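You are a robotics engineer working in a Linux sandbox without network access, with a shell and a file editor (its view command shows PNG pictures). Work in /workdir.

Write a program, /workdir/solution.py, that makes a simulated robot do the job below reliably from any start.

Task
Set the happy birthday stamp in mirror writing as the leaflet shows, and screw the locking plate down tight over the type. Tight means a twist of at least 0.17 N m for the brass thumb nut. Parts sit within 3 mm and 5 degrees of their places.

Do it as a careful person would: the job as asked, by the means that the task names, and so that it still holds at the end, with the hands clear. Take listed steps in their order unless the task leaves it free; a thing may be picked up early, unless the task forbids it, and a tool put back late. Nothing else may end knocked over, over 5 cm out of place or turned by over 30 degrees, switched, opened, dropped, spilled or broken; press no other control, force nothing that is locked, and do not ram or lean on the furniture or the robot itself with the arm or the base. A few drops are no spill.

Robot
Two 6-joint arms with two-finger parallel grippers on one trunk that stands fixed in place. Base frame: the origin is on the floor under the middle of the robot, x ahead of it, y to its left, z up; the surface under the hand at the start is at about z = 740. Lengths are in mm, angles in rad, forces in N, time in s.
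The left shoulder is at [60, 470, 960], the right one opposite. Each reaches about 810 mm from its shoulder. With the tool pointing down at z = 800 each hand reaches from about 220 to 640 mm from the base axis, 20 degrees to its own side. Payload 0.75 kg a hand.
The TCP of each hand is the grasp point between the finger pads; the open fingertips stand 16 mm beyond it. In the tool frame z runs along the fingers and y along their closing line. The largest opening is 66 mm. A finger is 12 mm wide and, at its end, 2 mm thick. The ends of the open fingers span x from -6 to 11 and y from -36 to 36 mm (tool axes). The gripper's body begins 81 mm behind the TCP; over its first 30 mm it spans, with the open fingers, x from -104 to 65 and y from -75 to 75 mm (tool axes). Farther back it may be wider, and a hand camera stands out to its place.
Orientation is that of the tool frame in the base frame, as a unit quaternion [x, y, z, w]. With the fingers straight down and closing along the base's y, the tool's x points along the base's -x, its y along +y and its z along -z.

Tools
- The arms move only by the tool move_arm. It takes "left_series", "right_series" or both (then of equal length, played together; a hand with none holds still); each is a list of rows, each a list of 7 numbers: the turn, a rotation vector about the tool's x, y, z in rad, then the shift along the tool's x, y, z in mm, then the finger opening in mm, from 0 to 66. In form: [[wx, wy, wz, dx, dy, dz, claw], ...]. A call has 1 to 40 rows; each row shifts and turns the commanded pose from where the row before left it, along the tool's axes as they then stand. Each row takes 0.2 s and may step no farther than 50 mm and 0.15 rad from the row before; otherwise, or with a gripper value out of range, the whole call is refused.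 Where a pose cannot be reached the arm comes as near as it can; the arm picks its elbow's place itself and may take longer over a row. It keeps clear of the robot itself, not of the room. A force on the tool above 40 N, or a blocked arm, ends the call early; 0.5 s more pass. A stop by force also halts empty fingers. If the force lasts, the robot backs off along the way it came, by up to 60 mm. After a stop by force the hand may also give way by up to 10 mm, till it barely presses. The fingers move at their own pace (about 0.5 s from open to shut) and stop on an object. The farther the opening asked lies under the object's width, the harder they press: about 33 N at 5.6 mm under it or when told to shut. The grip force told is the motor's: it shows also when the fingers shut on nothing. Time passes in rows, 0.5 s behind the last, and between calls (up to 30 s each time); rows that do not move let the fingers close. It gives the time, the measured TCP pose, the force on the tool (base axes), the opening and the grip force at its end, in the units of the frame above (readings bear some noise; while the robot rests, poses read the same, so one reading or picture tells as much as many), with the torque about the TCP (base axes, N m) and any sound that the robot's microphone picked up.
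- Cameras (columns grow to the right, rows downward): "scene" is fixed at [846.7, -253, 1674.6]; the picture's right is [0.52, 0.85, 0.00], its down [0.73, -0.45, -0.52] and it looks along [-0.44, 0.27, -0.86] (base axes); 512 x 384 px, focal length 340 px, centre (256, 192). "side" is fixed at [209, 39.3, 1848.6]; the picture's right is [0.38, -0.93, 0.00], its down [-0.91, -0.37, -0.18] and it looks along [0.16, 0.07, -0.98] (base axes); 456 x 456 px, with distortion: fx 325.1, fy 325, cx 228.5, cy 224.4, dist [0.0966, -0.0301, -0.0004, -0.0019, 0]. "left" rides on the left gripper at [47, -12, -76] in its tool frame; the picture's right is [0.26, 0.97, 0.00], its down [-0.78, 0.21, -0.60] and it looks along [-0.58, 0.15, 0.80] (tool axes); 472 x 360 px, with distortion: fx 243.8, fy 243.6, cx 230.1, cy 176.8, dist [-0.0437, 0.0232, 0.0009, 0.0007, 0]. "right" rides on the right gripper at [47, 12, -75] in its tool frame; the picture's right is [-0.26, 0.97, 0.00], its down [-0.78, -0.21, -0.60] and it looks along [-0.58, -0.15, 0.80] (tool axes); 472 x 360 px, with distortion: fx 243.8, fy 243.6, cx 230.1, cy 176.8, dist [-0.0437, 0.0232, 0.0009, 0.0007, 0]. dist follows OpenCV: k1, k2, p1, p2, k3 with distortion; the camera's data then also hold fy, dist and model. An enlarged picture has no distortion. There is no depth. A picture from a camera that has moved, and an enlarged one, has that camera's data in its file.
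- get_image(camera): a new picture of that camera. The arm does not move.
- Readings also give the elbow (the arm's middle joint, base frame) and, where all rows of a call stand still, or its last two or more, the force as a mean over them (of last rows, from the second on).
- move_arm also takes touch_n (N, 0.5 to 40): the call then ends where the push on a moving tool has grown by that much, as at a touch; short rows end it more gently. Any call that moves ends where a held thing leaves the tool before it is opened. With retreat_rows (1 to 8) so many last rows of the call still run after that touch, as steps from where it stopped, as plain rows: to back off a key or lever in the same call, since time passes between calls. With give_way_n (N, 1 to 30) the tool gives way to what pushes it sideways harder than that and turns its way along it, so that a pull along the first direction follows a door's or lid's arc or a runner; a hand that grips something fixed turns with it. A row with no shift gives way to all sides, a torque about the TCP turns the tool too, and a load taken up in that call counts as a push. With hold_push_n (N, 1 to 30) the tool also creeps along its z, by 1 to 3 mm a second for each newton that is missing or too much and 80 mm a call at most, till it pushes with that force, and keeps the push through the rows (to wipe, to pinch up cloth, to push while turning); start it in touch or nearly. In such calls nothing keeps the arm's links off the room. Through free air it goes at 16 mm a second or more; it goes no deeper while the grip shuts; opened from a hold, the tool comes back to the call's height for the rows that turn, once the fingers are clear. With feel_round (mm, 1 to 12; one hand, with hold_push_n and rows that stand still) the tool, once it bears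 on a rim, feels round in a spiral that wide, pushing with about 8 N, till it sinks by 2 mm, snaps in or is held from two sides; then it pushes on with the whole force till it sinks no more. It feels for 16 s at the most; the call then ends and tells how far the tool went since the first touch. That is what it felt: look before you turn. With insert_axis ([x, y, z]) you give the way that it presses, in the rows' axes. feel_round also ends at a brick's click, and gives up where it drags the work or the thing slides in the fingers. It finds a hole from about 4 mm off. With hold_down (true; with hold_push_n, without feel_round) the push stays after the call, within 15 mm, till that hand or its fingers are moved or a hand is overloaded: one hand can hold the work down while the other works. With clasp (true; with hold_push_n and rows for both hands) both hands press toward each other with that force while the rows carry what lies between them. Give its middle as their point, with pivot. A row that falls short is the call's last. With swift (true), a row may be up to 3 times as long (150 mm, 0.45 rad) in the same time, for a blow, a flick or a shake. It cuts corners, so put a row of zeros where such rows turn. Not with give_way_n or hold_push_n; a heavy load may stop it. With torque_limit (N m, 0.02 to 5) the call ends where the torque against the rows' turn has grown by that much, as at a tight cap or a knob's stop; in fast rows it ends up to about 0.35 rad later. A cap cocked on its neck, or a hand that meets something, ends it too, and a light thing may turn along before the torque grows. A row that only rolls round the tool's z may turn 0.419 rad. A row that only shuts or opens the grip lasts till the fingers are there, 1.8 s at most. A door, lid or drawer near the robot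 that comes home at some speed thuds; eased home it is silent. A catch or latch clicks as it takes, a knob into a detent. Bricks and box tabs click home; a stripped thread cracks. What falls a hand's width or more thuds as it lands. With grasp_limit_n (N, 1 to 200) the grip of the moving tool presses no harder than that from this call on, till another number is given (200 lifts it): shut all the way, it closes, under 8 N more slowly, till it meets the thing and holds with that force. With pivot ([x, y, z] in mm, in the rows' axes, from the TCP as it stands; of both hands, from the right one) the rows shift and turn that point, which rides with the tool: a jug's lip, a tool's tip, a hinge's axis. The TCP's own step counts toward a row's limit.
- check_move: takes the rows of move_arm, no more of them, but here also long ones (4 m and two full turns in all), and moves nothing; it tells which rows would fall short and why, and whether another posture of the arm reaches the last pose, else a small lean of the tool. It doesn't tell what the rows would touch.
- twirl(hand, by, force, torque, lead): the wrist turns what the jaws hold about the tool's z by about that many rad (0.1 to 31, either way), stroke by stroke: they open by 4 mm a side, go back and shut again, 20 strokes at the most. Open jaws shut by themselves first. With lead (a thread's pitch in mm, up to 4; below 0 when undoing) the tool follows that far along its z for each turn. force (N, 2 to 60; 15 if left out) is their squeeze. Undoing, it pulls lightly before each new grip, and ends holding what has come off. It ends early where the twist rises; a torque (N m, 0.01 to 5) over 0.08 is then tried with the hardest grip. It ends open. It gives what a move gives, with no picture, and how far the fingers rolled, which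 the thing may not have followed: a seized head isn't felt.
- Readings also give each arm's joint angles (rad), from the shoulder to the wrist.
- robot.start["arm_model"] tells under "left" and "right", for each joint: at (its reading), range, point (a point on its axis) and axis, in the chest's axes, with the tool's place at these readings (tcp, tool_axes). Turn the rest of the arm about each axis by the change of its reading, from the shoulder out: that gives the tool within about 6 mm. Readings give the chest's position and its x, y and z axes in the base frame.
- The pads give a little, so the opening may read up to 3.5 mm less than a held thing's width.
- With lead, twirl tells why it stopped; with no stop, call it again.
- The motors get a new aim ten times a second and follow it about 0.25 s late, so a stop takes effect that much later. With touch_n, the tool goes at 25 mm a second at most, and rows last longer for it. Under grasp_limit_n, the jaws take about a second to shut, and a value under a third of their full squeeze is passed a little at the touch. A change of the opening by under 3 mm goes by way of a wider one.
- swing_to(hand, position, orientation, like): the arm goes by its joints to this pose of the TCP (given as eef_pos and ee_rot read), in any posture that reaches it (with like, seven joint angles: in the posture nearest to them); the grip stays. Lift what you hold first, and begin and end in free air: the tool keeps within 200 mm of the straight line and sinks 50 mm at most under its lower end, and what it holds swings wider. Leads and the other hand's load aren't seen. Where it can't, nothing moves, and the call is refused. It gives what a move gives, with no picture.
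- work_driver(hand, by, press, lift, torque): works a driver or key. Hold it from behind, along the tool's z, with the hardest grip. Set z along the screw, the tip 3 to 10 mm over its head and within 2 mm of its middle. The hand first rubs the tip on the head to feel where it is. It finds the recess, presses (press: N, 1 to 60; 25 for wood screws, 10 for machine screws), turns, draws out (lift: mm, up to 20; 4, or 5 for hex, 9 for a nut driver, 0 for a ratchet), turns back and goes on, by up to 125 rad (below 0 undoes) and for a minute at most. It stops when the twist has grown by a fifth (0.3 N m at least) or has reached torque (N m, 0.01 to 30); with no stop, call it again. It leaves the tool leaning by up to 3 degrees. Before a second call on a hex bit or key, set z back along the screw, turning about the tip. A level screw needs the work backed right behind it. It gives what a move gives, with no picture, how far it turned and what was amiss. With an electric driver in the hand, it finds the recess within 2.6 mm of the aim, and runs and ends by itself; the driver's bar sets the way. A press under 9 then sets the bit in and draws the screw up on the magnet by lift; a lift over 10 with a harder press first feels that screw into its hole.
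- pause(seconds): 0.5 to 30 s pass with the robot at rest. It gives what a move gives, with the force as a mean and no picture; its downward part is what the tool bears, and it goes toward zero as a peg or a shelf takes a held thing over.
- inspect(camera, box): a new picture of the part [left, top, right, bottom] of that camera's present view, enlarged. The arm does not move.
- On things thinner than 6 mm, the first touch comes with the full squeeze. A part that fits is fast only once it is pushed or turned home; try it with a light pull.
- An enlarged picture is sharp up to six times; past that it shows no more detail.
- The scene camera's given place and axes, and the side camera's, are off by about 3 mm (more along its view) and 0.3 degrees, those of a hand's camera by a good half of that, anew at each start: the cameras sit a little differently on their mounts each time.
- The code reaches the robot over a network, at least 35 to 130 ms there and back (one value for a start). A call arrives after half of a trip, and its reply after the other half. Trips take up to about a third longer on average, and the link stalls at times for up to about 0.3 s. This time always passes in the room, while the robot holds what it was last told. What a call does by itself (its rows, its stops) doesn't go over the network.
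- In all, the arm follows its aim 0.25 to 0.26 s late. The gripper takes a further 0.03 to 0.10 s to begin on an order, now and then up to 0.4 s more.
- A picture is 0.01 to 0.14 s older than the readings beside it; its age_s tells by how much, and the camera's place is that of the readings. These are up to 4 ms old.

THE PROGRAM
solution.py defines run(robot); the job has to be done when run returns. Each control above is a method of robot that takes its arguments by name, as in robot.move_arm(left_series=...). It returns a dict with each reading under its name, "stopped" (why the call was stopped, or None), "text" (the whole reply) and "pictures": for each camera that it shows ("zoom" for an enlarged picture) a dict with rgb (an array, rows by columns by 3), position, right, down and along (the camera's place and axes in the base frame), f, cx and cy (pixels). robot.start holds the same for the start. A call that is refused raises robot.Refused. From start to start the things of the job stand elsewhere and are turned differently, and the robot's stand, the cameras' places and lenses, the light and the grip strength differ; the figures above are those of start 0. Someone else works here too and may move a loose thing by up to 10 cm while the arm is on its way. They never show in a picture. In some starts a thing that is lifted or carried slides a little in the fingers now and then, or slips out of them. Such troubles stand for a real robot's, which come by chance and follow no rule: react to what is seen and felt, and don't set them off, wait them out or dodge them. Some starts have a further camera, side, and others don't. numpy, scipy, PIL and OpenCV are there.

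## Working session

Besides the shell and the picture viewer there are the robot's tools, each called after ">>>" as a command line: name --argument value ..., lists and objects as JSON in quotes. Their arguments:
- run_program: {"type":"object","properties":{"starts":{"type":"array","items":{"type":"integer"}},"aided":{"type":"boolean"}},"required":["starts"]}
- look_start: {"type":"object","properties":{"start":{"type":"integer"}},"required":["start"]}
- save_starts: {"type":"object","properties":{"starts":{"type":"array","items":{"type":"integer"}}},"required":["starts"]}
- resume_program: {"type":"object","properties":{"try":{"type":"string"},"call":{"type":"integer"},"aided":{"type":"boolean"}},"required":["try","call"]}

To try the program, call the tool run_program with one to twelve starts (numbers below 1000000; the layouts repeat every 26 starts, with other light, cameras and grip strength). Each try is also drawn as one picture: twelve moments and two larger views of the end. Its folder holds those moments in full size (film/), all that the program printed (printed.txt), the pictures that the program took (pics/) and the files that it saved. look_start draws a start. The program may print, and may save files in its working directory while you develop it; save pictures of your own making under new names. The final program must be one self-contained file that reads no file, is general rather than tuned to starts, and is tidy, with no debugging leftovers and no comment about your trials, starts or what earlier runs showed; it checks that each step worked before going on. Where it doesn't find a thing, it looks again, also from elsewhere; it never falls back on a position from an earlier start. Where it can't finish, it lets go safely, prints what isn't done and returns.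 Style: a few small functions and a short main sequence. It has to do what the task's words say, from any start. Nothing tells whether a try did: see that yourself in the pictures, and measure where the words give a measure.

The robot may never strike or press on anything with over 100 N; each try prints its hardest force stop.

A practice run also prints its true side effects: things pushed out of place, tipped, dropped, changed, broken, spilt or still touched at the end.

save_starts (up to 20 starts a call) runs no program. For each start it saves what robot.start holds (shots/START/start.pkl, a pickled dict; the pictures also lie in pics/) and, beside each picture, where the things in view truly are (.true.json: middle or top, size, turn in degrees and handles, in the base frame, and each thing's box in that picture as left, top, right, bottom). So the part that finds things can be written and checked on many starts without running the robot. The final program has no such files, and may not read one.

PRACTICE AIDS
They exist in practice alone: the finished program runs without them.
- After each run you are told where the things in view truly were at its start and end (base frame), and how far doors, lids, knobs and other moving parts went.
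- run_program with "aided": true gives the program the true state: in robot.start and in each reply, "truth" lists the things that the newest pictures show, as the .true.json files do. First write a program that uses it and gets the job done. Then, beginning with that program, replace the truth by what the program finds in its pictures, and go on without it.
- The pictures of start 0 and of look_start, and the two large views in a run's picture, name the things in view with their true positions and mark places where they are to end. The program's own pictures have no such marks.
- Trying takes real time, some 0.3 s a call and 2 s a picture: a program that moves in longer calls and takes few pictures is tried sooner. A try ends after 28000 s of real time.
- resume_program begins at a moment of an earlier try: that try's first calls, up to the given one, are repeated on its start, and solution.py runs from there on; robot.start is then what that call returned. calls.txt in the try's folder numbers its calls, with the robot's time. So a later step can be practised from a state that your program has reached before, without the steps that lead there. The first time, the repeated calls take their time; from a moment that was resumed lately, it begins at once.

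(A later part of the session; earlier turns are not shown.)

```bash
cd /workdir && cat src/j_main.py dbg.py main.py mk.sh ed.py
```

```text
# ---------------------------------------------------------------- the job

def get_bearings(bench):
    """Finds holder, plate, board and leaflet, and calibrates both arms."""
    robot, arms, middle = bench.robot, bench.arms, np.array([490.0, 20, BOARD])
    for arm in arms:
        arm.resync()
        arm.go_home()
    for _ in range(3):
        close, wide = fixed_views(robot, middle, 480), fixed_views(robot, middle + 130 * X, 900)
        holder = seek(arms, close, "holder", HOLDER, middle - 30 * X, np.arange(0, 360, 2.5), 160)
        plate = seek(arms, close, "plate", PLATE, middle + (95, 0, 8), np.arange(0, 180, 2.5), 160)
        board = level(seek(arms, wide, "board", WORK_BOARD, middle, np.arange(-12, 13), 140), BOARD)
        leaflet = seek(arms, wide, "leaflet", LEAFLET, apply(board, 200 * X), np.arange(-25, 26), 90, spin(-Y * rad(60)))
        bench.holder = calibrate(arms, level(holder, BOARD))
        if bench.holder is not None:
            error = shift(*(bench.holder - holder)[:2, 3], 0)
            bench.board, bench.battens, bench.leaflet = error @ board, error @ level(plate, BOARD + 8), error @ leaflet
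            bench.things, bench.lost = [Thing(PLATE, bench.battens, "plate")], bench.holder[:3, 3]
            say("cal", deg(bench.holder), STATE["resid"].std(0), len(STATE["resid"]))
            return
    raise GaveUp("the hands do not see the holder clearly")


def survey(bench):
    """Looks over the whole table afresh for types and nuts."""
    bench.things, bench.failures = [thing for thing in bench.things if thing.shape is PLATE], []
    for point in bench.tiles():
        bench.visit(point)
    bench.clear_doubts()
    say("survey", len(bench.things), *[f"{t.name}{t.middle().round().astype(int).tolist()}{np.degrees(np.arccos(t.pose[2, 2])):.0f}" for t in bench.things])


def find(bench, name, goal):
    """The loose part of that name, else a type that is unread or misread; but first whatever lies on the holder or is missing."""
    def candidates():
        names, wanted = [t.name for t in bench.things + bench.placed], sum(LEAFLET_STEPS, [])
        return ([t for t in bench.things if t.shape is not PLATE and bench.ground(t.middle()) > BOARD]
                or [t for t in bench.things if t.name == name]
                or [t for t in bench.things if t.shape is TYPE and name in STROKES and names.count(t.name) > wanted.count(t.name)
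                    and (t.name is None or t.tries < 2)])

    def complete():
        return bench.count() >= bench.known and candidates()

    if name == "plate" and not any(thing.shape is PLATE for thing in bench.things):
        bench.things.append(Thing(PLATE, bench.locate(PLATE, frame(bench.battens[:3, :3], bench.lost), name), name))
    if not complete():
        view_holder(bench, 0)
    bench.look_round(complete)
    bench.known = bench.count()
    if not candidates():
        raise GaveUp(f"no {name} is to be seen")
    shoulder = min((arm.shoulder for arm in bench.arms), key=lambda shoulder: norm(shoulder - goal))
    return min(candidates(), key=lambda t: norm(t.middle() - shoulder) + 1000 * (t.name not in (name, None)) * (t.tries + t.pose[2, 2]))


def fetch(bench, name, goals):
    """Gets a part into a hand that can bring it to one of the goals (in the holder's frame). Gives that goal."""
    for _ in range(18):
        thing = find(bench, name, apply(bench.holder, goals[0][:3, 3]))
        bench.lost, thing.tries = thing.middle(), thing.tries + 1
        move = pick(bench, thing, [bench.holder @ goal for goal in goals if thing.name == name])
        if move and move[1]:
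            return inv(bench.holder) @ move[0]
        if move:
            put_down(bench, move[0])
    raise GaveUp(f"the {name} could not be taken")


def set_aside(bench):
    """Lifts the load, if there is one, off the holder and puts it down on a free place."""
    if bench.load:
        arm, load = bench.load
        arm.line(shift(0, 0, HOVER) @ arm.pose)
        upright = standing(load.shape, rot(Z * heading(arm.pose @ load.pose)), free_spots(bench, bench.relief())[0])
        put_down(bench, bench.origin if load.shape is PLATE else upright)


def sits(bench, view, part):
    """Whether a picture shows a part in its place in the holder."""
    place = bench.holder @ part.pose
    score, seen = refit(part.shape, view, place, 3, (3, 3, 3, 0.03, 0.03, 0.03))
    sure, name, turned = read_glyph(view, seen) if part.shape is TYPE else (0, None, seen)
    offset = untwist(inv(place) @ (turned if sure > 0.62 else seen))
    say("SET", part.name, score, deg(inv(place) @ seen), sure, name)
    clear = name == part.name if sure > 0.62 else score > (0.5 if part.shape is PLATE else 0.35)
    return clear and norm(offset[:2]) < 2.6 and abs(offset[2]) < 4.8 and norm(offset[3:]) < 0.08


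def is_seated(bench, arm, part):
    """Checks that a part which the hand has just let go of is in its place; looks from farther off if in doubt."""
    point = apply(bench.holder, part.middle())
    view = arm.look(point, 1.2)
    view.blocks = [(bench.holder @ part.pose, part.shape.boxes)]
    track_holder(bench, view, point)
    view.blocks = [(bench.holder, bench.stamp.boxes)]
    note("set", view, [(part.shape, bench.holder @ part.pose)])
    return sits(bench, view, part) or sits(bench, view_holder(bench, part.pose[0, 3]), part)


def mount(bench, name, goals, lower, seat):
    """Brings a part over one of its goals and `lower`s it there. True if it ends in its place, at the height `seat`."""
    checkpoint(bench)
    goal = fetch(bench, name, goals)
    arm, load = bench.load
    if lower(bench, goal):
        part, bench.load = Thing(load.shape, shift(*goal[:2, 3], seat), name), None
        let_go(arm, 5.5)
        if is_seated(bench, arm, part):
            bench.place(bench.placed + [part])
            return True
    set_aside(bench)
    if load.shape is TYPE:
        bench.doubts.append(apply(bench.holder @ goal, TYPE.middle))
    return False


def turned(pose, count):
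    return [pose @ spin(Z * 2 * np.pi * k / count) for k in range(count)]


def proofread(bench):
    """Strikes off the types that do not stand in their pockets. True if there are none."""
    doubtful = [part for part in bench.placed if part.shape is TYPE]
    for slant, x in itertools.product((0, 20), (-36, 36)):
        near = [part for part in doubtful if abs(part.pose[0, 3] - x) < 40]
        if near:
            view = view_holder(bench, x, slant)
            doubtful = [part for part in doubtful if part not in near or not sits(bench, view, part)]
    bench.place([part for part in bench.placed if part not in doubtful])
    for part in doubtful:
        bench.lost = apply(bench.holder, part.middle())
        bench.doubts.append(bench.lost)
    return not doubtful


def set_types(bench):
    """Fills the pockets in the leaflet's order, each step from between the arms outward, until all types stand right."""
    pockets = iter(POCKETS)
    order = [pair for step in LEAFLET_STEPS for pair in sorted(zip(step, pockets), key=lambda pair: abs(apply(bench.holder, (*pair[1], 0))[1]))]
    for _ in range(40):
        empty = [(name, pocket) for name, pocket in order if all(norm(part.pose[:2, 3] - pocket) > 1 for part in bench.placed)]
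        if empty:
            name, pocket = empty[0]
            seated = mount(bench, name, turned(shift(*pocket, FLOOR), 2 if name in SYMMETRIC else 1), insert, FLOOR)
            if not seated:
                proofread(bench)
        elif proofread(bench):
            return
    raise GaveUp("not all types stand in their pockets")


def studs(bench):
    """Each arm with the stud on its side."""
    return list(zip(bench.arms, sorted(STUDS, key=lambda x: apply(bench.holder, x * X)[1])))


def draw_near(bench):
    """Slides each end of the holder toward the robot until the hand on that side can stand upright over its stud."""
    for arm, x in studs(bench) * 3:
        span = (apply(bench.holder, x * X) - arm.shoulder)[:2]
        if norm(span) > 586:
            bench.park(arm)
            grip_stud(bench, arm, x, False)
            arm.line(shift(np.sqrt(578 ** 2 - span[1] ** 2) - span[0], 0, 0) @ arm.pose, pace=8)
            pivot = bench.holder @ shift(-x, 0, 0)
            stud = apply(inv(pivot) @ arm.pose, 12 * Z)
            bench.holder = pivot @ spin(Z * np.arctan(stud[1] / stud[0])) @ shift(x, 0, 0)
            let_go(arm, 15)
            stud = apply(bench.holder, x * X)
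            if not track_holder(bench, arm.look(stud, 1.1), stud, True, 6):
                relocate(bench)
            for thing in list(bench.things):
                if thing.shape is not PLATE and (abs(apply(inv(bench.holder), thing.middle())[:2]) < (141, 49)).all():
                    bench.things.remove(thing)
                    bench.lost = thing.middle() - 25 * X


def nut_height(bench, x):
    """How high a nut sits on the stud at `x`, or None if there is none."""
    view = view_holder(bench, x)
    view.blocks = []
    score, nut = best(refit(NUT, view, bench.holder @ shift(x, 0, NUT_SEAT + up), 5, (3, 3, 5, 0.02, 0.02, 0.01)) for up in (0, 7))
    place = (inv(bench.holder) @ nut)[:3, 3]
    say("has nut", score, place)
    return place[2] if score > 0.35 and norm(place[:2] - (x, 0)) < 5 else None


def screw_on(bench, x):
    """Gets a nut onto the stud at `x` and runs it down to the plate."""
    bench.place([part for part in bench.placed if part.shape is not NUT or part.pose[0, 3] != x])
    for _ in range(6):
        draw_near(bench)
        checkpoint(bench)
        height = nut_height(bench, x) if x in bench.begun else None
        if height is None:
            goal = fetch(bench, "nut", turned(shift(x, 0, STUD_TOP), 12))
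            arm, height, bench.begun = bench.load[0], STUD_TOP - 7, bench.begun | {x}
            if not start_nut(bench, goal):
                set_aside(bench)
                continue
        else:
            arm = next(arm for arm, stud in studs(bench) if stud == x)
            bench.park(arm)
            grip_stud(bench, arm, x, True)
        down = run_down(bench, arm, x, height)
        let_go(arm, 5.5)
        if down:
            return bench.place(bench.placed + [Thing(NUT, shift(x, 0, NUT_SEAT), "nut")])
    raise GaveUp("a nut would not go onto its stud")


def cover(bench):
    """Lays the plate over the types, which are checked again whenever it had to be put back."""
    for _ in range(5):
        draw_near(bench)
        if mount(bench, "plate", turned(shift(0, 0, PLATE_SEAT + 3.5), 2), lay_plate, PLATE_SEAT):
            return
        if any(thing.shape is PLATE and bench.ground(thing.middle()) <= BOARD for thing in bench.things):
            set_types(bench)
    raise GaveUp("the plate would not go over the types")


def lock(bench):
    """Tightens the nuts by turns, each while the other hand holds the other, until neither gives any more."""
    draw_near(bench)
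    checkpoint(bench)
    for arm, x in studs(bench):
        grip_stud(bench, arm, x, True)
    starts, firm = {arm: np.clip(arm.rolled() - STROKE / 2, -2.8, 2.8 - STROKE) for arm in bench.arms}, 0
    for arm, x in studs(bench) * 8:
        firm = firm + 1 if tighten(bench, arm, x, starts[arm]) else 0
        if firm == 4:
            probe(bench, starts)
            return
    raise GaveUp("the nuts are not sure to be tight")


def withdraw(bench):
    """Puts down what is held, opens the hands and takes them away from the work."""
        set_aside(bench)
    bench.load, low = None, [arm for arm in bench.arms if arm.pose[2, 3] < BOARD + 70]
    for arm in low:
        arm.grip(min(66, arm.gap + 18))
    for arm in low:
        arm.line(backed(arm.pose))
    if bench.board is not None:
        bench.park()


def work(bench):
    """Does what is still to be done."""
    if bench.board is None:
        get_bearings(bench)
    else:
        view_holder(bench, 0)
    if len(bench.placed) < len(POCKETS) + 1 + len(STUDS):
        survey(bench)
    if not bench.covered():
        set_types(bench)
        cover(bench)
    for x in sorted(STUDS, key=lambda x: x not in bench.begun):
        screw_on(bench, x)
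    lock(bench)


import pickle, time
np.set_printoptions(precision=2,suppress=True,linewidth=200)
def draw(view,items,s=1):
    im=cv2.resize((255*(view.rgb[...,::-1]/255.)**.75*(.6+.4*view.open[...,None])).astype("u1"),None,fx=s,fy=s,interpolation=cv2.INTER_CUBIC)
    for (shape,pose),col in zip(items,[(0,255,0),(255,0,255),(255,255,0)]*20):
        if pose is None: continue
        for u in shape.seen(view,pose)[1]:
            if abs(u).max()<3000: cv2.circle(im,tuple(int(x) for x in np.round(((u+.5)*s-.5)*8)),7,col,-1,cv2.LINE_AA,3)
    return im
def deg(M):
    x=untwist(M); return np.r_[x[:3],np.degrees(x[3:])]
def lite(v): return dict(jpg=cv2.imencode('.jpg',v.rgb,[cv2.IMWRITE_JPEG_QUALITY,97])[1],f=v.focal,cx=v.centre[0],cy=v.centre[1],pose=v.pose,png=cv2.imencode('.png',v.open)[1],blocks=list(v.blocks))
def full(d):
    if 'jpg' in d: d=dict(d,rgb=cv2.imdecode(d['jpg'],1),open=cv2.imdecode(d['png'],0))
    v=View(d,d['pose']); v.open=d['open'].copy(); v.blocks=list(d.get('blocks',[])); return v
LOG=[]; STATE={}; TEXT=[]
SHAPES=dict(TYPE=TYPE,NUT=NUT,HOLDER=HOLDER,PLATE=PLATE,WORK_BOARD=WORK_BOARD,LEAFLET=LEAFLET); SNAME={v:k for k,v in SHAPES.items()}
def note(tag,view,items,*more):
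    LOG.append((tag,lite(view),[(SNAME.get(s) or (s.points.astype('f4'),s.ways.astype('f2'),s.signed,s.boxes),p) for s,p in items],*more))
def say(*a):
    TEXT.append(f"[{len(LOG)} t{STATE.get('t',0):.0f} c{STATE.get('n',0)}] "+" ".join(f"{x:.2f}" if isinstance(x,(float,np.floating)) else str(x) for x in a))
class Spy:
    def __init__(s,r): s.r=r; s.start=r.start; s.Refused=r.Refused
    def __getattr__(s,n):
        def f(**k):
            STATE['n']=STATE.get('n',0)+1; x=getattr(s.r,n)(**k); STATE['t']=x.get('t',STATE.get('t',0)); STATE['last']=x
            odd=[l for l in x['text'].split('\n') if l.split(':')[0] not in x and 'icture' not in l and 'pics' not in l]
            if odd: say('TEXT',n,' | '.join(odd)[:400])
            return x
        return f
POINTS={}
def checkpoint(b):
    th=lambda T:[dict(vars(t),shape=SNAME[t.shape]) for t in T]
    d=dict(vars(b),robot=None,stamp=None,arms=[dict(vars(a),robot=None,partner=None,lens=dict(a.lens,rgb=a.lens['rgb'].shape)) for a in b.arms],things=th(b.things),placed=th(b.placed),load=b.load and (b.arms.index(b.load[0]),th(b.load[1:])))
    POINTS[STATE['n']]=pickle.dumps(d); say("CHECKPOINT",STATE['n'])
def thaw(blob,robot,n):
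    d=pickle.loads(blob); STATE['n']=n
    def obj(c,x): o=c.__new__(c); vars(o).update(x); return o
    th=lambda T:[obj(Thing,dict(dict(tries=0),**dict(t,shape=SHAPES[t['shape']]))) for t in T]
    b=obj(Bench,dict(d,robot=robot,things=th(d['things']),placed=th(d['placed']),arms=[obj(Arm,dict(a,robot=robot,lens=dict(a['lens'],rgb=np.zeros(a['lens']['rgb'],'u1')))) for a in d['arms']]))
    b.stamp=stamp_with([p for p in b.placed if p.shape is not NUT]); b.lost=d.get("lost",b.holder[:3,3]); b.known=d.get("known",0); b.doubts=d.get("doubts",[]); b.failures=d.get("failures",[])
    b.arms[1].partner,b.arms[0].partner=b.arms
    if b.load: b.load=(b.arms[b.load[0]],th(b.load[1])[0])
    return b
def dev(f):
    def run(robot):
        import traceback
        try: f(Spy(robot))
        except Exception: TEXT.append(traceback.format_exc()); print(TEXT[-1][-260:])
        open('log.txt','w').write("\n".join(TEXT)+"\n"); pickle.dump(LOG,open('data.pkl','wb')); pickle.dump(POINTS,open('points.pkl','wb')); print("cpu",round(time.process_time()),"t",STATE.get('t'))
    return run
def shp(n):
    if isinstance(n,str): return SHAPES[n]
    o=Shape.__new__(Shape); o.outline=np.zeros(0,int); o.points,o.ways,o.signed,o.boxes=n[0].astype(float),n[1].astype(float),n[2],n[3]; o.corners=np.concatenate([corners_of(b) for b in o.boxes]); o.middle=(o.corners.min(0)+o.corners.max(0))/2; return o
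def probe(bench,starts):
    for arm,x in studs(bench):
        arm.roll(starts[arm],0.4,40); centre_on_nut(bench,arm,x,NUT_SEAT); arm.grip(0); T=[]
        for k in range(7):
            arm.roll(arm.rolled()+0.03,0.06,0); T.append(round(arm.torque*100))
        say("  probe",arm.name,T)
@dev
def run(robot):
    import traceback
    bench=Bench(robot)
    for _ in range(4):
        try:
            work(bench)
            print("DONE")
            return
        except GaveUp as why:
            say("GAVEUP",why); print("GAVEUP",why)
        except Exception:
            say("GAVEUP",traceback.format_exc()); print(TEXT[-1][-260:])
        finally:
            withdraw(bench)
#!/bin/sh
# mk.sh [run call]: dev build, optionally resuming from a checkpoint
cd /workdir; cat src/*.py dbg.py main.py > solution.py
if [ -n "$1" ]; then python -c "
import pickle,glob;P=pickle.load(open(glob.glob('runs/$1*')[0]+'/points.pkl','rb'));print('RESUME=(%r,%d)'%(P[$2],$2))" >> solution.py; else echo "RESUME=None" >> solution.py; fi
python -c "import solution"
def sub(p,a,b,n=1):
    p='/workdir/src/'+p; s=open(p).read(); assert a in s,(p,a); open(p,'w').write(s.replace(a,b) if n==0 else s.replace(a,b,n))
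def cut(p,a,b,new):
    p='/workdir/src/'+p; s=open(p).read(); i=s.index(a); j=s.index(b,i) if b else len(s); open(p,'w').write(s[:i]+new+s[j:])
```

```bash
cd /workdir && cat src/d_arm.py src/e_calib.py src/f_find.py
```

```text
# ---------------------------------------------------------------- the arms

JOINTS = [0, 1, 3, 4, 5, 6]
LINKS = np.array([(0, 0, 0), (59.55, 0, 300), (0, 0, 300), (0, 0, 0), (0, 0, 0), (0, 0, 199.7)])
SAG = np.array([0, 4.1, 3, 12, 8, 0]) * 1e-5           # rad per mm of the hand's lever
STRAIGHTEST = 0.375                                    # the least elbow reading that the arm follows well
FRICTION = np.array([4.7, 11.6, 6.7, 1.3, 1.2, 6.5]) * 1e-3


def quaternion(pose):
    vector = untwist(pose)[3:]
    return [*map(float, vector * np.sinc(norm(vector) / 2 / np.pi) / 2), float(np.cos(norm(vector) / 2))]


class Arm:
    """One arm. Poses are true ones: `offset` and `mount` hold what calibration found."""

    def __init__(self, robot, name):
        model = robot.start["arm_model"][name]
        self.robot, self.name, self.side = robot, name, 1 if name == "right" else -1
        self.shoulder = np.add(model["point"][1], np.round(robot.start["chest position"]))
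        self.limits = np.array(model["range"])[JOINTS].T
        self.offset, self.way, self.claw, self.parked, self.partner = np.zeros(6), np.zeros(6), 66, False, None
        self.read(robot.start)
        self.aim, self.lens = self.joints, robot.start["pictures"][name]
        self.mount = self.nominal_mount = inv(self.pose) @ camera_pose(self.lens)
        self.normal = np.tile(np.eye(2) * 2, (6, 1, 1))
        self.moment = 2 * np.c_[SAG * 300, FRICTION]

    def read(self, reply):
        self.joints = np.array(reply[self.name + "_joint angles"])[JOINTS]
        self.gap, self.pose = reply[self.name + "_finger_gap"], self.chain(self.joints + self.offset)[0]
        self.torque = -self.chain(self.joints)[0][:3, 2] @ reply[self.name + "_wrist_torque"]
        return reply

    def chain(self, joints):
        """The tool's pose, and each joint's axis and place."""
        turn, place, axes, places = np.eye(3), self.shoulder, [], []
        for angle, axis, link in zip(joints, (Z * self.side, Y, Y, Z * self.side, Y, Z * self.side), LINKS):
            axes.append(turn @ axis)
            places.append(place)
            turn = turn @ rot(axis * angle)
            place = place + turn @ link
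        return frame(turn, place), np.array(axes), np.array(places)

    def solutions(self, poses):
        """The joint readings for many tool poses, and the room left: mm of reach, or centiradians of a joint."""
        wrist, upper = poses[:, :3, 3] - LINKS[5, 2] * poses[:, :3, 2] - self.shoulder, norm(LINKS[1])
        span, crook = norm(wrist, axis=1), np.arctan2(LINKS[1, 0], LINKS[1, 2])
        reach = norm(upper * Z + rot(Y * (STRAIGHTEST + self.offset[2] - crook)) @ LINKS[2])
        waist, bend = np.arctan2(wrist[:, 1], wrist[:, 0]), np.arccos((np.minimum(span, reach) ** 2 - upper ** 2 - 9e4) / (600 * upper))
        lift = np.arccos(wrist[:, 2] / span) - np.arctan2(300 * np.sin(bend), upper + 300 * np.cos(bend))
        hand = Rotation.from_euler("ZY", np.c_[waist, lift + bend]).inv().as_matrix() @ poses[:, :3, :3]
        joints = np.c_[self.side * waist, lift - crook, bend + crook, self.side * np.arctan2(hand[:, 1, 2], hand[:, 0, 2]),
                       np.arccos(hand[:, 2, 2]), self.side * np.arctan2(hand[:, 2, 1], -hand[:, 2, 0])] - self.offset
        angles = np.c_[joints - self.limits[0], self.limits[1] - joints, 1.8 - abs(joints[:, 3]), joints[:, 4] - 0.25]
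        return joints, np.c_[reach - span, span - 130, 100 * angles - 3].min(1)

    def solve(self, pose, margin=1):
        joints, room = self.solutions(pose[None])
        return joints[0] if room[0] > margin else None

    def drag(self, joints):
        """What pulls each joint off its aim: the hand's lever and the way it last turned."""
        pose, axes, places = self.chain(joints)
        return np.c_[np.cross(axes, apply(pose, -110 * Z) - places)[:, 2] / 300, self.way]

    def gains(self):
        return np.linalg.solve(self.normal, self.moment[..., None])[..., 0]

    def play(self, aims, claw=None, **options):
        """Sends joint aims as rows, one row each unless it is too long. A stop changes the commanded poses of both hands."""
        self.claw, self.parked, rows = self.claw if claw is None else float(claw), False, []
        for start, end in zip([self.aim, *aims], aims):
            step = untwist(inv(self.chain(start)[0]) @ self.chain(end)[0])
            n = 1 + int(max(norm(step[:3]) / 48, norm(step[3:]) / (0.145 if any((end - start)[:5]) else 0.41)))
            rows += [[*(np.r_[step[3:], rot(-step[3:] * k / n) @ step[:3]] / n).round(7).tolist(), self.claw] for k in range(n)]
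        self.aim = aims[-1]
        for i in range(0, len(rows), 40):
            reply = self.partner.read(self.read(self.robot.move_arm(**{self.name + "_series": rows[i:i + 40]}, **options)))
            if reply["stopped"]:
                say("stopped", reply["stopped"])
                self.resync()
                self.partner.resync()
                break
        return reply

    def follow(self, path, claw=None, pace=40):
        """Goes through joint readings, easing out, with aims that allow for sag and friction."""
        path = np.array([self.joints, *path])
        fine = np.concatenate([np.linspace(a, b, 4, endpoint=False) for a, b in zip(path, path[1:])] + [path[-1:]])
        poses = [self.chain(joints)[0] for joints in fine]
        steps = np.array([untwist(inv(a) @ b) for a, b in zip(poses, poses[1:])])
        rows = np.r_[0, np.cumsum(np.maximum(norm(steps[:, :3], axis=1) / pace, norm(steps[:, 3:], axis=1) / 0.125))]
        ease = min(1, rows[-1]) * np.array([0.4, 0.1, 0])
        marks = np.r_[np.linspace(0, max(rows[-1] - 1, 0), int(np.ceil(rows[-1])))[1:], rows[-1] - ease]
        gains, anchor, aims = self.gains(), self.joints.copy(), []
        for joints in np.array([np.interp(marks, rows, column) for column in fine.T]).T:
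            turning = abs(joints - anchor) > 0.002
            self.way[turning], anchor[turning] = np.sign(joints - anchor)[turning], joints[turning]
            if not aims:
                aims.append(self.joints + (self.drag(self.joints) * gains).sum(1))
            aims.append(joints + (self.drag(joints) * gains).sum(1))
        if self.play(aims, claw)["stopped"]:
            return
        if abs(self.joints - path[-1]).max() > (0.022 if pace >= 40 else 0.05):
            say("resync", pace, (self.joints - path[-1]) * 1e3)
            self.resync()
            if pace >= 40:
                self.follow(path[-1:], pace=15)
        elif pace >= 40:
            drag = self.drag(self.joints) * (abs(path[-1] - path[-2]) > 0.01)[:, None]
            self.normal += drag[:, :, None] * drag[:, None]
            self.moment += drag * (self.aim - self.joints)[:, None]

    def straight(self, start, end):
        """Joint readings along the straight line between two tool poses, as far as it is in reach."""
        step = untwist(inv(start) @ end)
        n = 1 + int(max(norm(step[:3]) / 12, norm(step[3:]) / 0.1))
        joints, room = self.solutions(np.array([start @ twist(step * k / n) for k in range(1, n + 1)]))
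        return list(joints[room > -8]) or [self.joints]

    def line(self, pose, claw=None, pace=15):
        self.follow(self.straight(self.pose, pose), claw, pace)

    def rates(self, point):
        """How a point on the tool shifts and turns with each joint."""
        _, axes, places = self.chain(self.joints + self.offset)
        return np.c_[np.cross(axes, point - places), axes].T

    def trim(self, point, step, turn=0.0, sink=0.0):
        """Joint changes that move a point on the tool sideways and turn it, by the wrist, and sink it, by the shoulder."""
        rates, change = self.rates(point), np.zeros(6)
        change[1] = -sink / rates[2, 1]
        change[3:] = np.linalg.solve(rates[[0, 1, 5], 3:], np.r_[step[:2], turn] - rates[[0, 1, 5], 1] * change[1])
        return np.clip(change, -0.08, 0.08)

    def nudge(self, change, rows=1):
        """Turns joints by small amounts, against their friction, and leaves them all at ease so that none creeps on."""
        friction, way = self.gains()[:, 1], np.sign(change) * (abs(change) > 0.001)
        start, self.way = self.aim - self.way * friction, np.zeros(6)
        pushed = np.linspace(start, start + change, rows + 1)[1:] + way * friction
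        return self.play([*pushed, pushed[-1], start + change])

    def relax(self, ease):
        """Stops pressing: the aims come to where the joints are, but for `ease`, by which they differ in free air."""
        self.way = np.zeros(6)
        return self.play([self.joints + ease])

    def wiggle_down(self, point, miss, turn, depth, radius, sway):
        """Moves a point on the tool by `miss`, then presses it `depth` deeper while the wrist circles for the opening."""
        start = self.aim + self.trim(point, miss, turn, -miss[2])
        start[1] += (1 - self.way[1]) * self.gains()[1, 1]
        self.way[1], sink, aims = 1, self.trim(point, 0 * X, 0, depth), [(self.aim + start) / 2, start]
        for k in range(15):
            size, share = min(1, (k + 2) / 8, (14 - k) / 2), np.full(6, k / 14)
            share[1] = min(1, (k + 1) * 1.7 / depth)
            aims.append(start + sink * share + size * self.trim(point, rot(Z * k * 1.05) @ X * radius, sway * np.sin(k * 1.7)))
        return self.play(aims)

    def rolled(self):
        return self.aim[5] * self.side

    def roll(self, angle, step, claw, **options):
        """Sets the fingers, then turns the last joint alone to `angle`, counted clockwise from above."""
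        change = (angle - self.rolled()) * self.side
        turns = np.linspace(0, change, 1 + int(np.ceil(abs(change) / step)))
        return self.play([self.aim + np.eye(6)[5] * turn for turn in turns], claw, **options)

    def resync(self):
        """Sets the commanded pose anew to where the arm is, as rows only tell its changes."""
        self.way = np.zeros(6)
        self.aim = self.joints + (self.drag(self.joints) * self.gains()).sum(1)
        pose, like = self.chain(self.aim)[0], np.insert(self.aim, 2, 0).tolist()
        with contextlib.suppress(self.robot.Refused):
            self.read(self.robot.swing_to(hand=self.name, position=pose[:3, 3].tolist(), orientation=quaternion(pose), like=like))

    def grip(self, claw):
        self.play([self.aim] * 2, claw)

    def look(self, point, zoom):
        """An enlarged picture round a point, with the fingers masked."""
        camera = self.pose @ self.mount
        reply = self.robot.inspect(camera=self.name, box=zoom_box(self.lens, camera, point, zoom))
        view = View(reply["pictures"]["zoom"], camera)
        for side, part in itertools.product((1, -1), FINGER):
            view.hide(apply(self.pose, (part + Y * (self.gap / 2 + 0.3)) * [1, side, 1]))
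        return view

    def vantage(self, point, distance, yaw=0.0, slant=0):
        """The steepest pose in reach, from `slant` degrees on, from which the camera sees a point above the fingers."""
        home = np.cross(Z, self.shoulder - point)
        for lean in rad(np.arange(slant, 70, 5)):
            turn = rot(home / norm(home) * lean) @ rot(Z * yaw) @ np.array([Y, X, -Z])
            pose = frame(turn, point) @ shift(0, 0, -distance) @ spin(-0.4 * X) @ inv(self.mount)
            if self.solve(pose, 8) is not None:
                return pose
        return None

    def home(self):
        return frame(DOWN, self.shoulder + [200, -40 * self.side, 40])

    def go_home(self):
        """Parks the hand, which has to be high above the table."""
        self.follow([self.solve(self.home())], 66)
        self.parked = True


# ---------------------------------------------------------------- the large things, and calibration on the holder

def fixed_views(robot, point, width):
    """Enlarged pictures of the fixed cameras, about `width` mm wide at the point."""
    views = []
    for name in sorted(set(robot.start["pictures"]) & {"scene", "side"}):
        picture = robot.start["pictures"][name]
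        pose = camera_pose(picture)
        zoom = picture["rgb"].shape[0] * norm(pose[:3, 3] - point) / picture["f"] / width
        views.append(View(robot.inspect(camera=name, box=zoom_box(picture, pose, point, zoom))["pictures"]["zoom"], pose))
    return views


def anywhere(shape, view, middle, yaws, reach, base=np.eye(4)):
    """A large thing up to `reach` mm from `middle`, at one of the yaws: fit and pose."""
    poses = [shift(*middle) @ spin(Z * yaw) @ base for yaw in rad(yaws)]
    half = reach + np.ptp(shape.corners, axis=0).max() / 2
    above = view.from_above(apply(poses[0], shape.middle), half, 230 / half)
    poses = search(shape, above, poses, int(reach * 230 / half), 2.6, 6)
    if shape.signed.any():
        poses = [p @ spin(Z * turn) @ shift(8.4 * k, 0, 0) for p in poses for turn in (0, np.pi) for k in range(-2, 3)]
        poses = search(shape, above, poses, 3, 1.5, 10)
    return best(fit(shape, view, pose, (6, 6, 1.5, 0.01, 0.01, 0.05), (4, 3, 2)) for pose in poses)


def seek(arms, views, name, shape, middle, *where):
    """A large thing's pose in the fixed cameras' views; where these leave doubt, the hands look too."""
    score, pose = best(anywhere(shape, view, middle, *where) for view in views)
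    for arm in arms:
        vantage = arm.vantage(middle, 420)
        if score < 0.45 and vantage is not None:
            arm.follow([arm.solve(vantage)])
            score, pose = best([(score, pose), anywhere(shape, arm.look(middle, 1), middle, *where)])
            arm.go_home()
    say("seek", name, score, pose is None or deg(pose))
    if score < 0.3:
        raise GaveUp(f"the {name} is not to be seen")
    return pose


def level(pose, height):
    return shift(*pose[:2, 3], height) @ spin(Z * heading(pose))


def holder_near(view, guess, rough):
    """The holder where it is expected; `rough` if the arm is not calibrated yet."""
    sight = guess[:3, 3] - view.pose[:3, 3]
    poses = [shift(*sight * k) @ guess @ spin(Z * yaw) for k in ((-0.06, -0.03, 0, 0.03, 0.06) if rough else (0,))
             for yaw in rad(np.arange(-10, 10.1, 1.25) if rough else (-1.5, 0, 1.5))]
    found = best(fit(HOLDER, view, p) for p in search(HOLDER, view, poses, 60 if rough else 16, 3, 6 if rough else 2))
    if found[1] is None or not rough:
        return found
    return best([found] + [fit(HOLDER, view, found[1] @ shift(x, 0, 0)) for x in (-16.8, 16.8)])


def adjust(arms, sightings, guess):
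    """Sets the joint offsets and camera mounts that explain all sightings of the holder. Gives its pose and the misfit."""
    spread = np.r_[np.tile([0.05] * 6 + [1.5] * 3 + [0.004] * 3, 2), 7, 7, 0.015]

    def unpack(x):
        x = x * spread
        for arm, part in zip(arms, x[:24].reshape(2, 12)):
            arm.offset, arm.mount = part[:6], arm.nominal_mount @ twist(part[6:])
            arm.pose = arm.chain(arm.joints + arm.offset)[0]
        return guess @ shift(*x[24:26], 0) @ spin(Z * x[26])

    def misfit(x):
        back = inv(unpack(x))
        return np.concatenate([x, *(untwist(back @ arm.chain(joints + arm.offset)[0] @ arm.mount @ seen)
                                    / [0.8, 0.8, 1.2, 0.015, 0.006, 0.005] for arm, joints, seen in sightings)])

    result = least_squares(misfit, np.zeros(27), loss="soft_l1", f_scale=2, ftol=1e-4)
    STATE["resid"] = result.fun[27:].reshape(-1, 6)
    return unpack(result.x), np.sqrt(np.mean(result.fun[27:] ** 2))


def calibrate(arms, guess):
    """Looks at the holder from several sides with each hand. Gives the holder's pose, or None if the sightings disagree."""
    holder, sightings = guess, []
    for arm in arms:
        count = 0
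        for yaw, distance in ((0, 230), (0.3, 180), (1.5, 170), (2.9, 190), (-0.6, 150), (-1.7, 170), (-2.8, 190), (0.8, 240)):
            middle = apply(holder, Z * RIM)
            pose = arm.vantage(middle, distance, heading(holder) % np.pi - np.pi / 2 + yaw * arm.side)
            if pose is None or count == 6:
                continue
            arm.follow([arm.solve(pose)])
            view = arm.look(middle, distance / 160)
            score, seen = holder_near(view, holder, count < 2)
            note("cal", view, [(HOLDER, seen)], score)
            if score > 0.35:
                sightings.append((arm, arm.joints, inv(view.pose) @ seen))
                (holder, misfit), count = adjust(arms, sightings, guess), count + 1
        arm.go_home()
        if count < 3:
            return None
    return holder if misfit < 1.5 else None


# ---------------------------------------------------------------- finding and reading the small parts

def turns(tilts, span, step):
    return [rot(Z * yaw) @ rot(rad(tilt)) for tilt in tilts for yaw in rad(np.arange(0, span, step))]


ATTITUDES = [  # the likeliest first: shape, orientations, how firmly these are known
    (TYPE, turns([0 * X], 180, 10), 0.02), (NUT, turns([0 * X, 180 * X], 1, 1), 0.02), (TYPE, turns([90 * Y, 98 * X], 360, 10), 0.02),
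    (NUT, turns([90 * X], 360, 10), 0.02), (NUT, turns([k * X for k in (25, 50, 70, 120, 150)], 360, 20), 0.2),
    (TYPE, turns([k * axis for k in (25, 50, 72) for axis in (X, Y)], 360, 12), 0.2),
    (TYPE, turns([k * axis for k in (115, 135, 157) for axis in (X, Y)], 360, 12) + turns([180 * X], 180, 10), 0.2)]


def sharpened(image):
    return cv2.GaussianBlur(image, (0, 0), 1) - 0.8 * cv2.GaussianBlur(image, (0, 0), 7)


def glyph_image(name):
    image = np.zeros((201, 201), "u1")
    cv2.polylines(image, [np.round(np.array(line) * 15 + 100).astype("i4") for line in STROKES[name]], False, 255, 23)
    return sharpened(cv2.resize(image, (67, 67), interpolation=cv2.INTER_AREA).astype("f4"))[4:-4, 4:-4]


GLYPHS = {name: glyph_image(name) for name in STROKES}


def read_glyph(view, pose, names=STROKES):
    """How surely a type's face is read (0 to 1), its name, and its pose turned so that the glyph is upright."""
    steps, sight = np.arange(-34, 35) / 5.06, apply(inv(pose), view.pose[:3, 3]) - 33 * Z
    pixels = view.project(apply(pose, np.dstack([*np.meshgrid(steps, steps), np.full((69, 69), 32.5)])))
    if sight[2] < 0.35 * norm(sight) or view.clear(pixels.reshape(-1, 2)).mean() < 0.9:
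        return 0, None, pose
    face, found = np.log(sample(view.rgb, pixels) + np.float32(10)), []
    for name in names:
        ink = sharpened(face @ np.float32(INKS.get(name, (-0.3, -0.3, -0.3))))
        found += [(cv2.matchTemplate(np.rot90(ink, k).copy(), GLYPHS[name], cv2.TM_CCOEFF_NORMED).max(), name, k)
                  for k in range(2 if name in SYMMETRIC else 4)]
    score, name, k = max(found)
    return score, name, pose @ spin(Z * k * np.pi / 2)


def leans(pose):
    return 0.2 < abs(pose[2, 2]) < 0.98


def likeness(shape, view, pose):
    """How surely a picture shows a type or nut at a pose. A face that can be read counts as much as clear edges."""
    score = support(shape, view, pose)
    if shape is TYPE and score > 0.15 and read_glyph(view, pose)[0] > 0.62:
        return max(score, 0.4 + score / 2)
    return score + 0.05 * (shape is NUT and pose[2, 2] < -0.9)


def identify(view, pixel, ground):
    """What may lie near a pixel, the best first: fit, pose and shape."""
    found, scale = [], view.focal / apply(inv(view.pose), view.on_level(pixel, ground))[2]
    for shape, orientations, firm in ATTITUDES:
        heights = [ground - ((shape.corners - shape.middle) @ turn[2]).min() for turn in orientations]
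        poses = [frame(turn, view.on_level(pixel, height)) @ shift(*-shape.middle) for turn, height in zip(orientations, heights)]
        for pose in search(shape, view, poses, 8 * round(18 * scale / 8), max(3, round(scale * 1.2)), 3):
            pose = fit(shape, view, pose, (8, 8, 6, firm, firm, 0.2))[1]
            found.append((likeness(shape, view, pose) - firm / 4, pose, shape))
        if best(found)[0] > 0.52 and firm < 0.1:
            break
    return sorted(found, key=lambda f: -f[0])


def cross_check(shape, pose, view, witness, ground):
    """Shifts a thing along its line of sight, but not into the `ground`, till a second picture agrees. Gives fit and pose.

    The thing is turned alike in both pictures, but as the cameras' places are not exact, each may show it a little aside.
    """
    ray = view.pose[:3, 3] - apply(pose, shape.middle)
    poses = [shift(*ray / ray[2] * up) @ pose for up in range(-24, 41, 2)]
    poses = [pose for pose in poses if all(corner[2] > ground(corner) - 7 for corner in apply(pose, shape.corners))]
    found = []
    for other in search(shape, witness, poses, 8, 3, 2):
        pair = [None, fit(shape, witness, other, (2, 2, 2, 0.05, 0.05, 0.05), (4, 3, 2))[1]]
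        for i, picture, firm in ((0, view, 0.02), (1, witness, 0.01)):
            start = (search(shape, picture, [pair[1 - i]], 8, 3, 1) or [other])[0]
            pair[i] = fit(shape, picture, start, (1.5, 1.5, 1.5, firm, firm, firm), (3, 2))[1]
        scores = [likeness(shape, *seen) for seen in zip((view, witness), pair)]
        middles = [apply(pose, shape.middle) for pose in pair]
        rays = np.c_[view.pose[:3, 3] - middles[0], middles[1] - witness.pose[:3, 3]]
        way = np.linalg.lstsq(rays, middles[1] - middles[0], rcond=None)[0][0]
        found.append(((min(scores) + np.mean(scores)) / 2, shift(*rays[:, 0] * way) @ pair[0]))
    return best(found)
```

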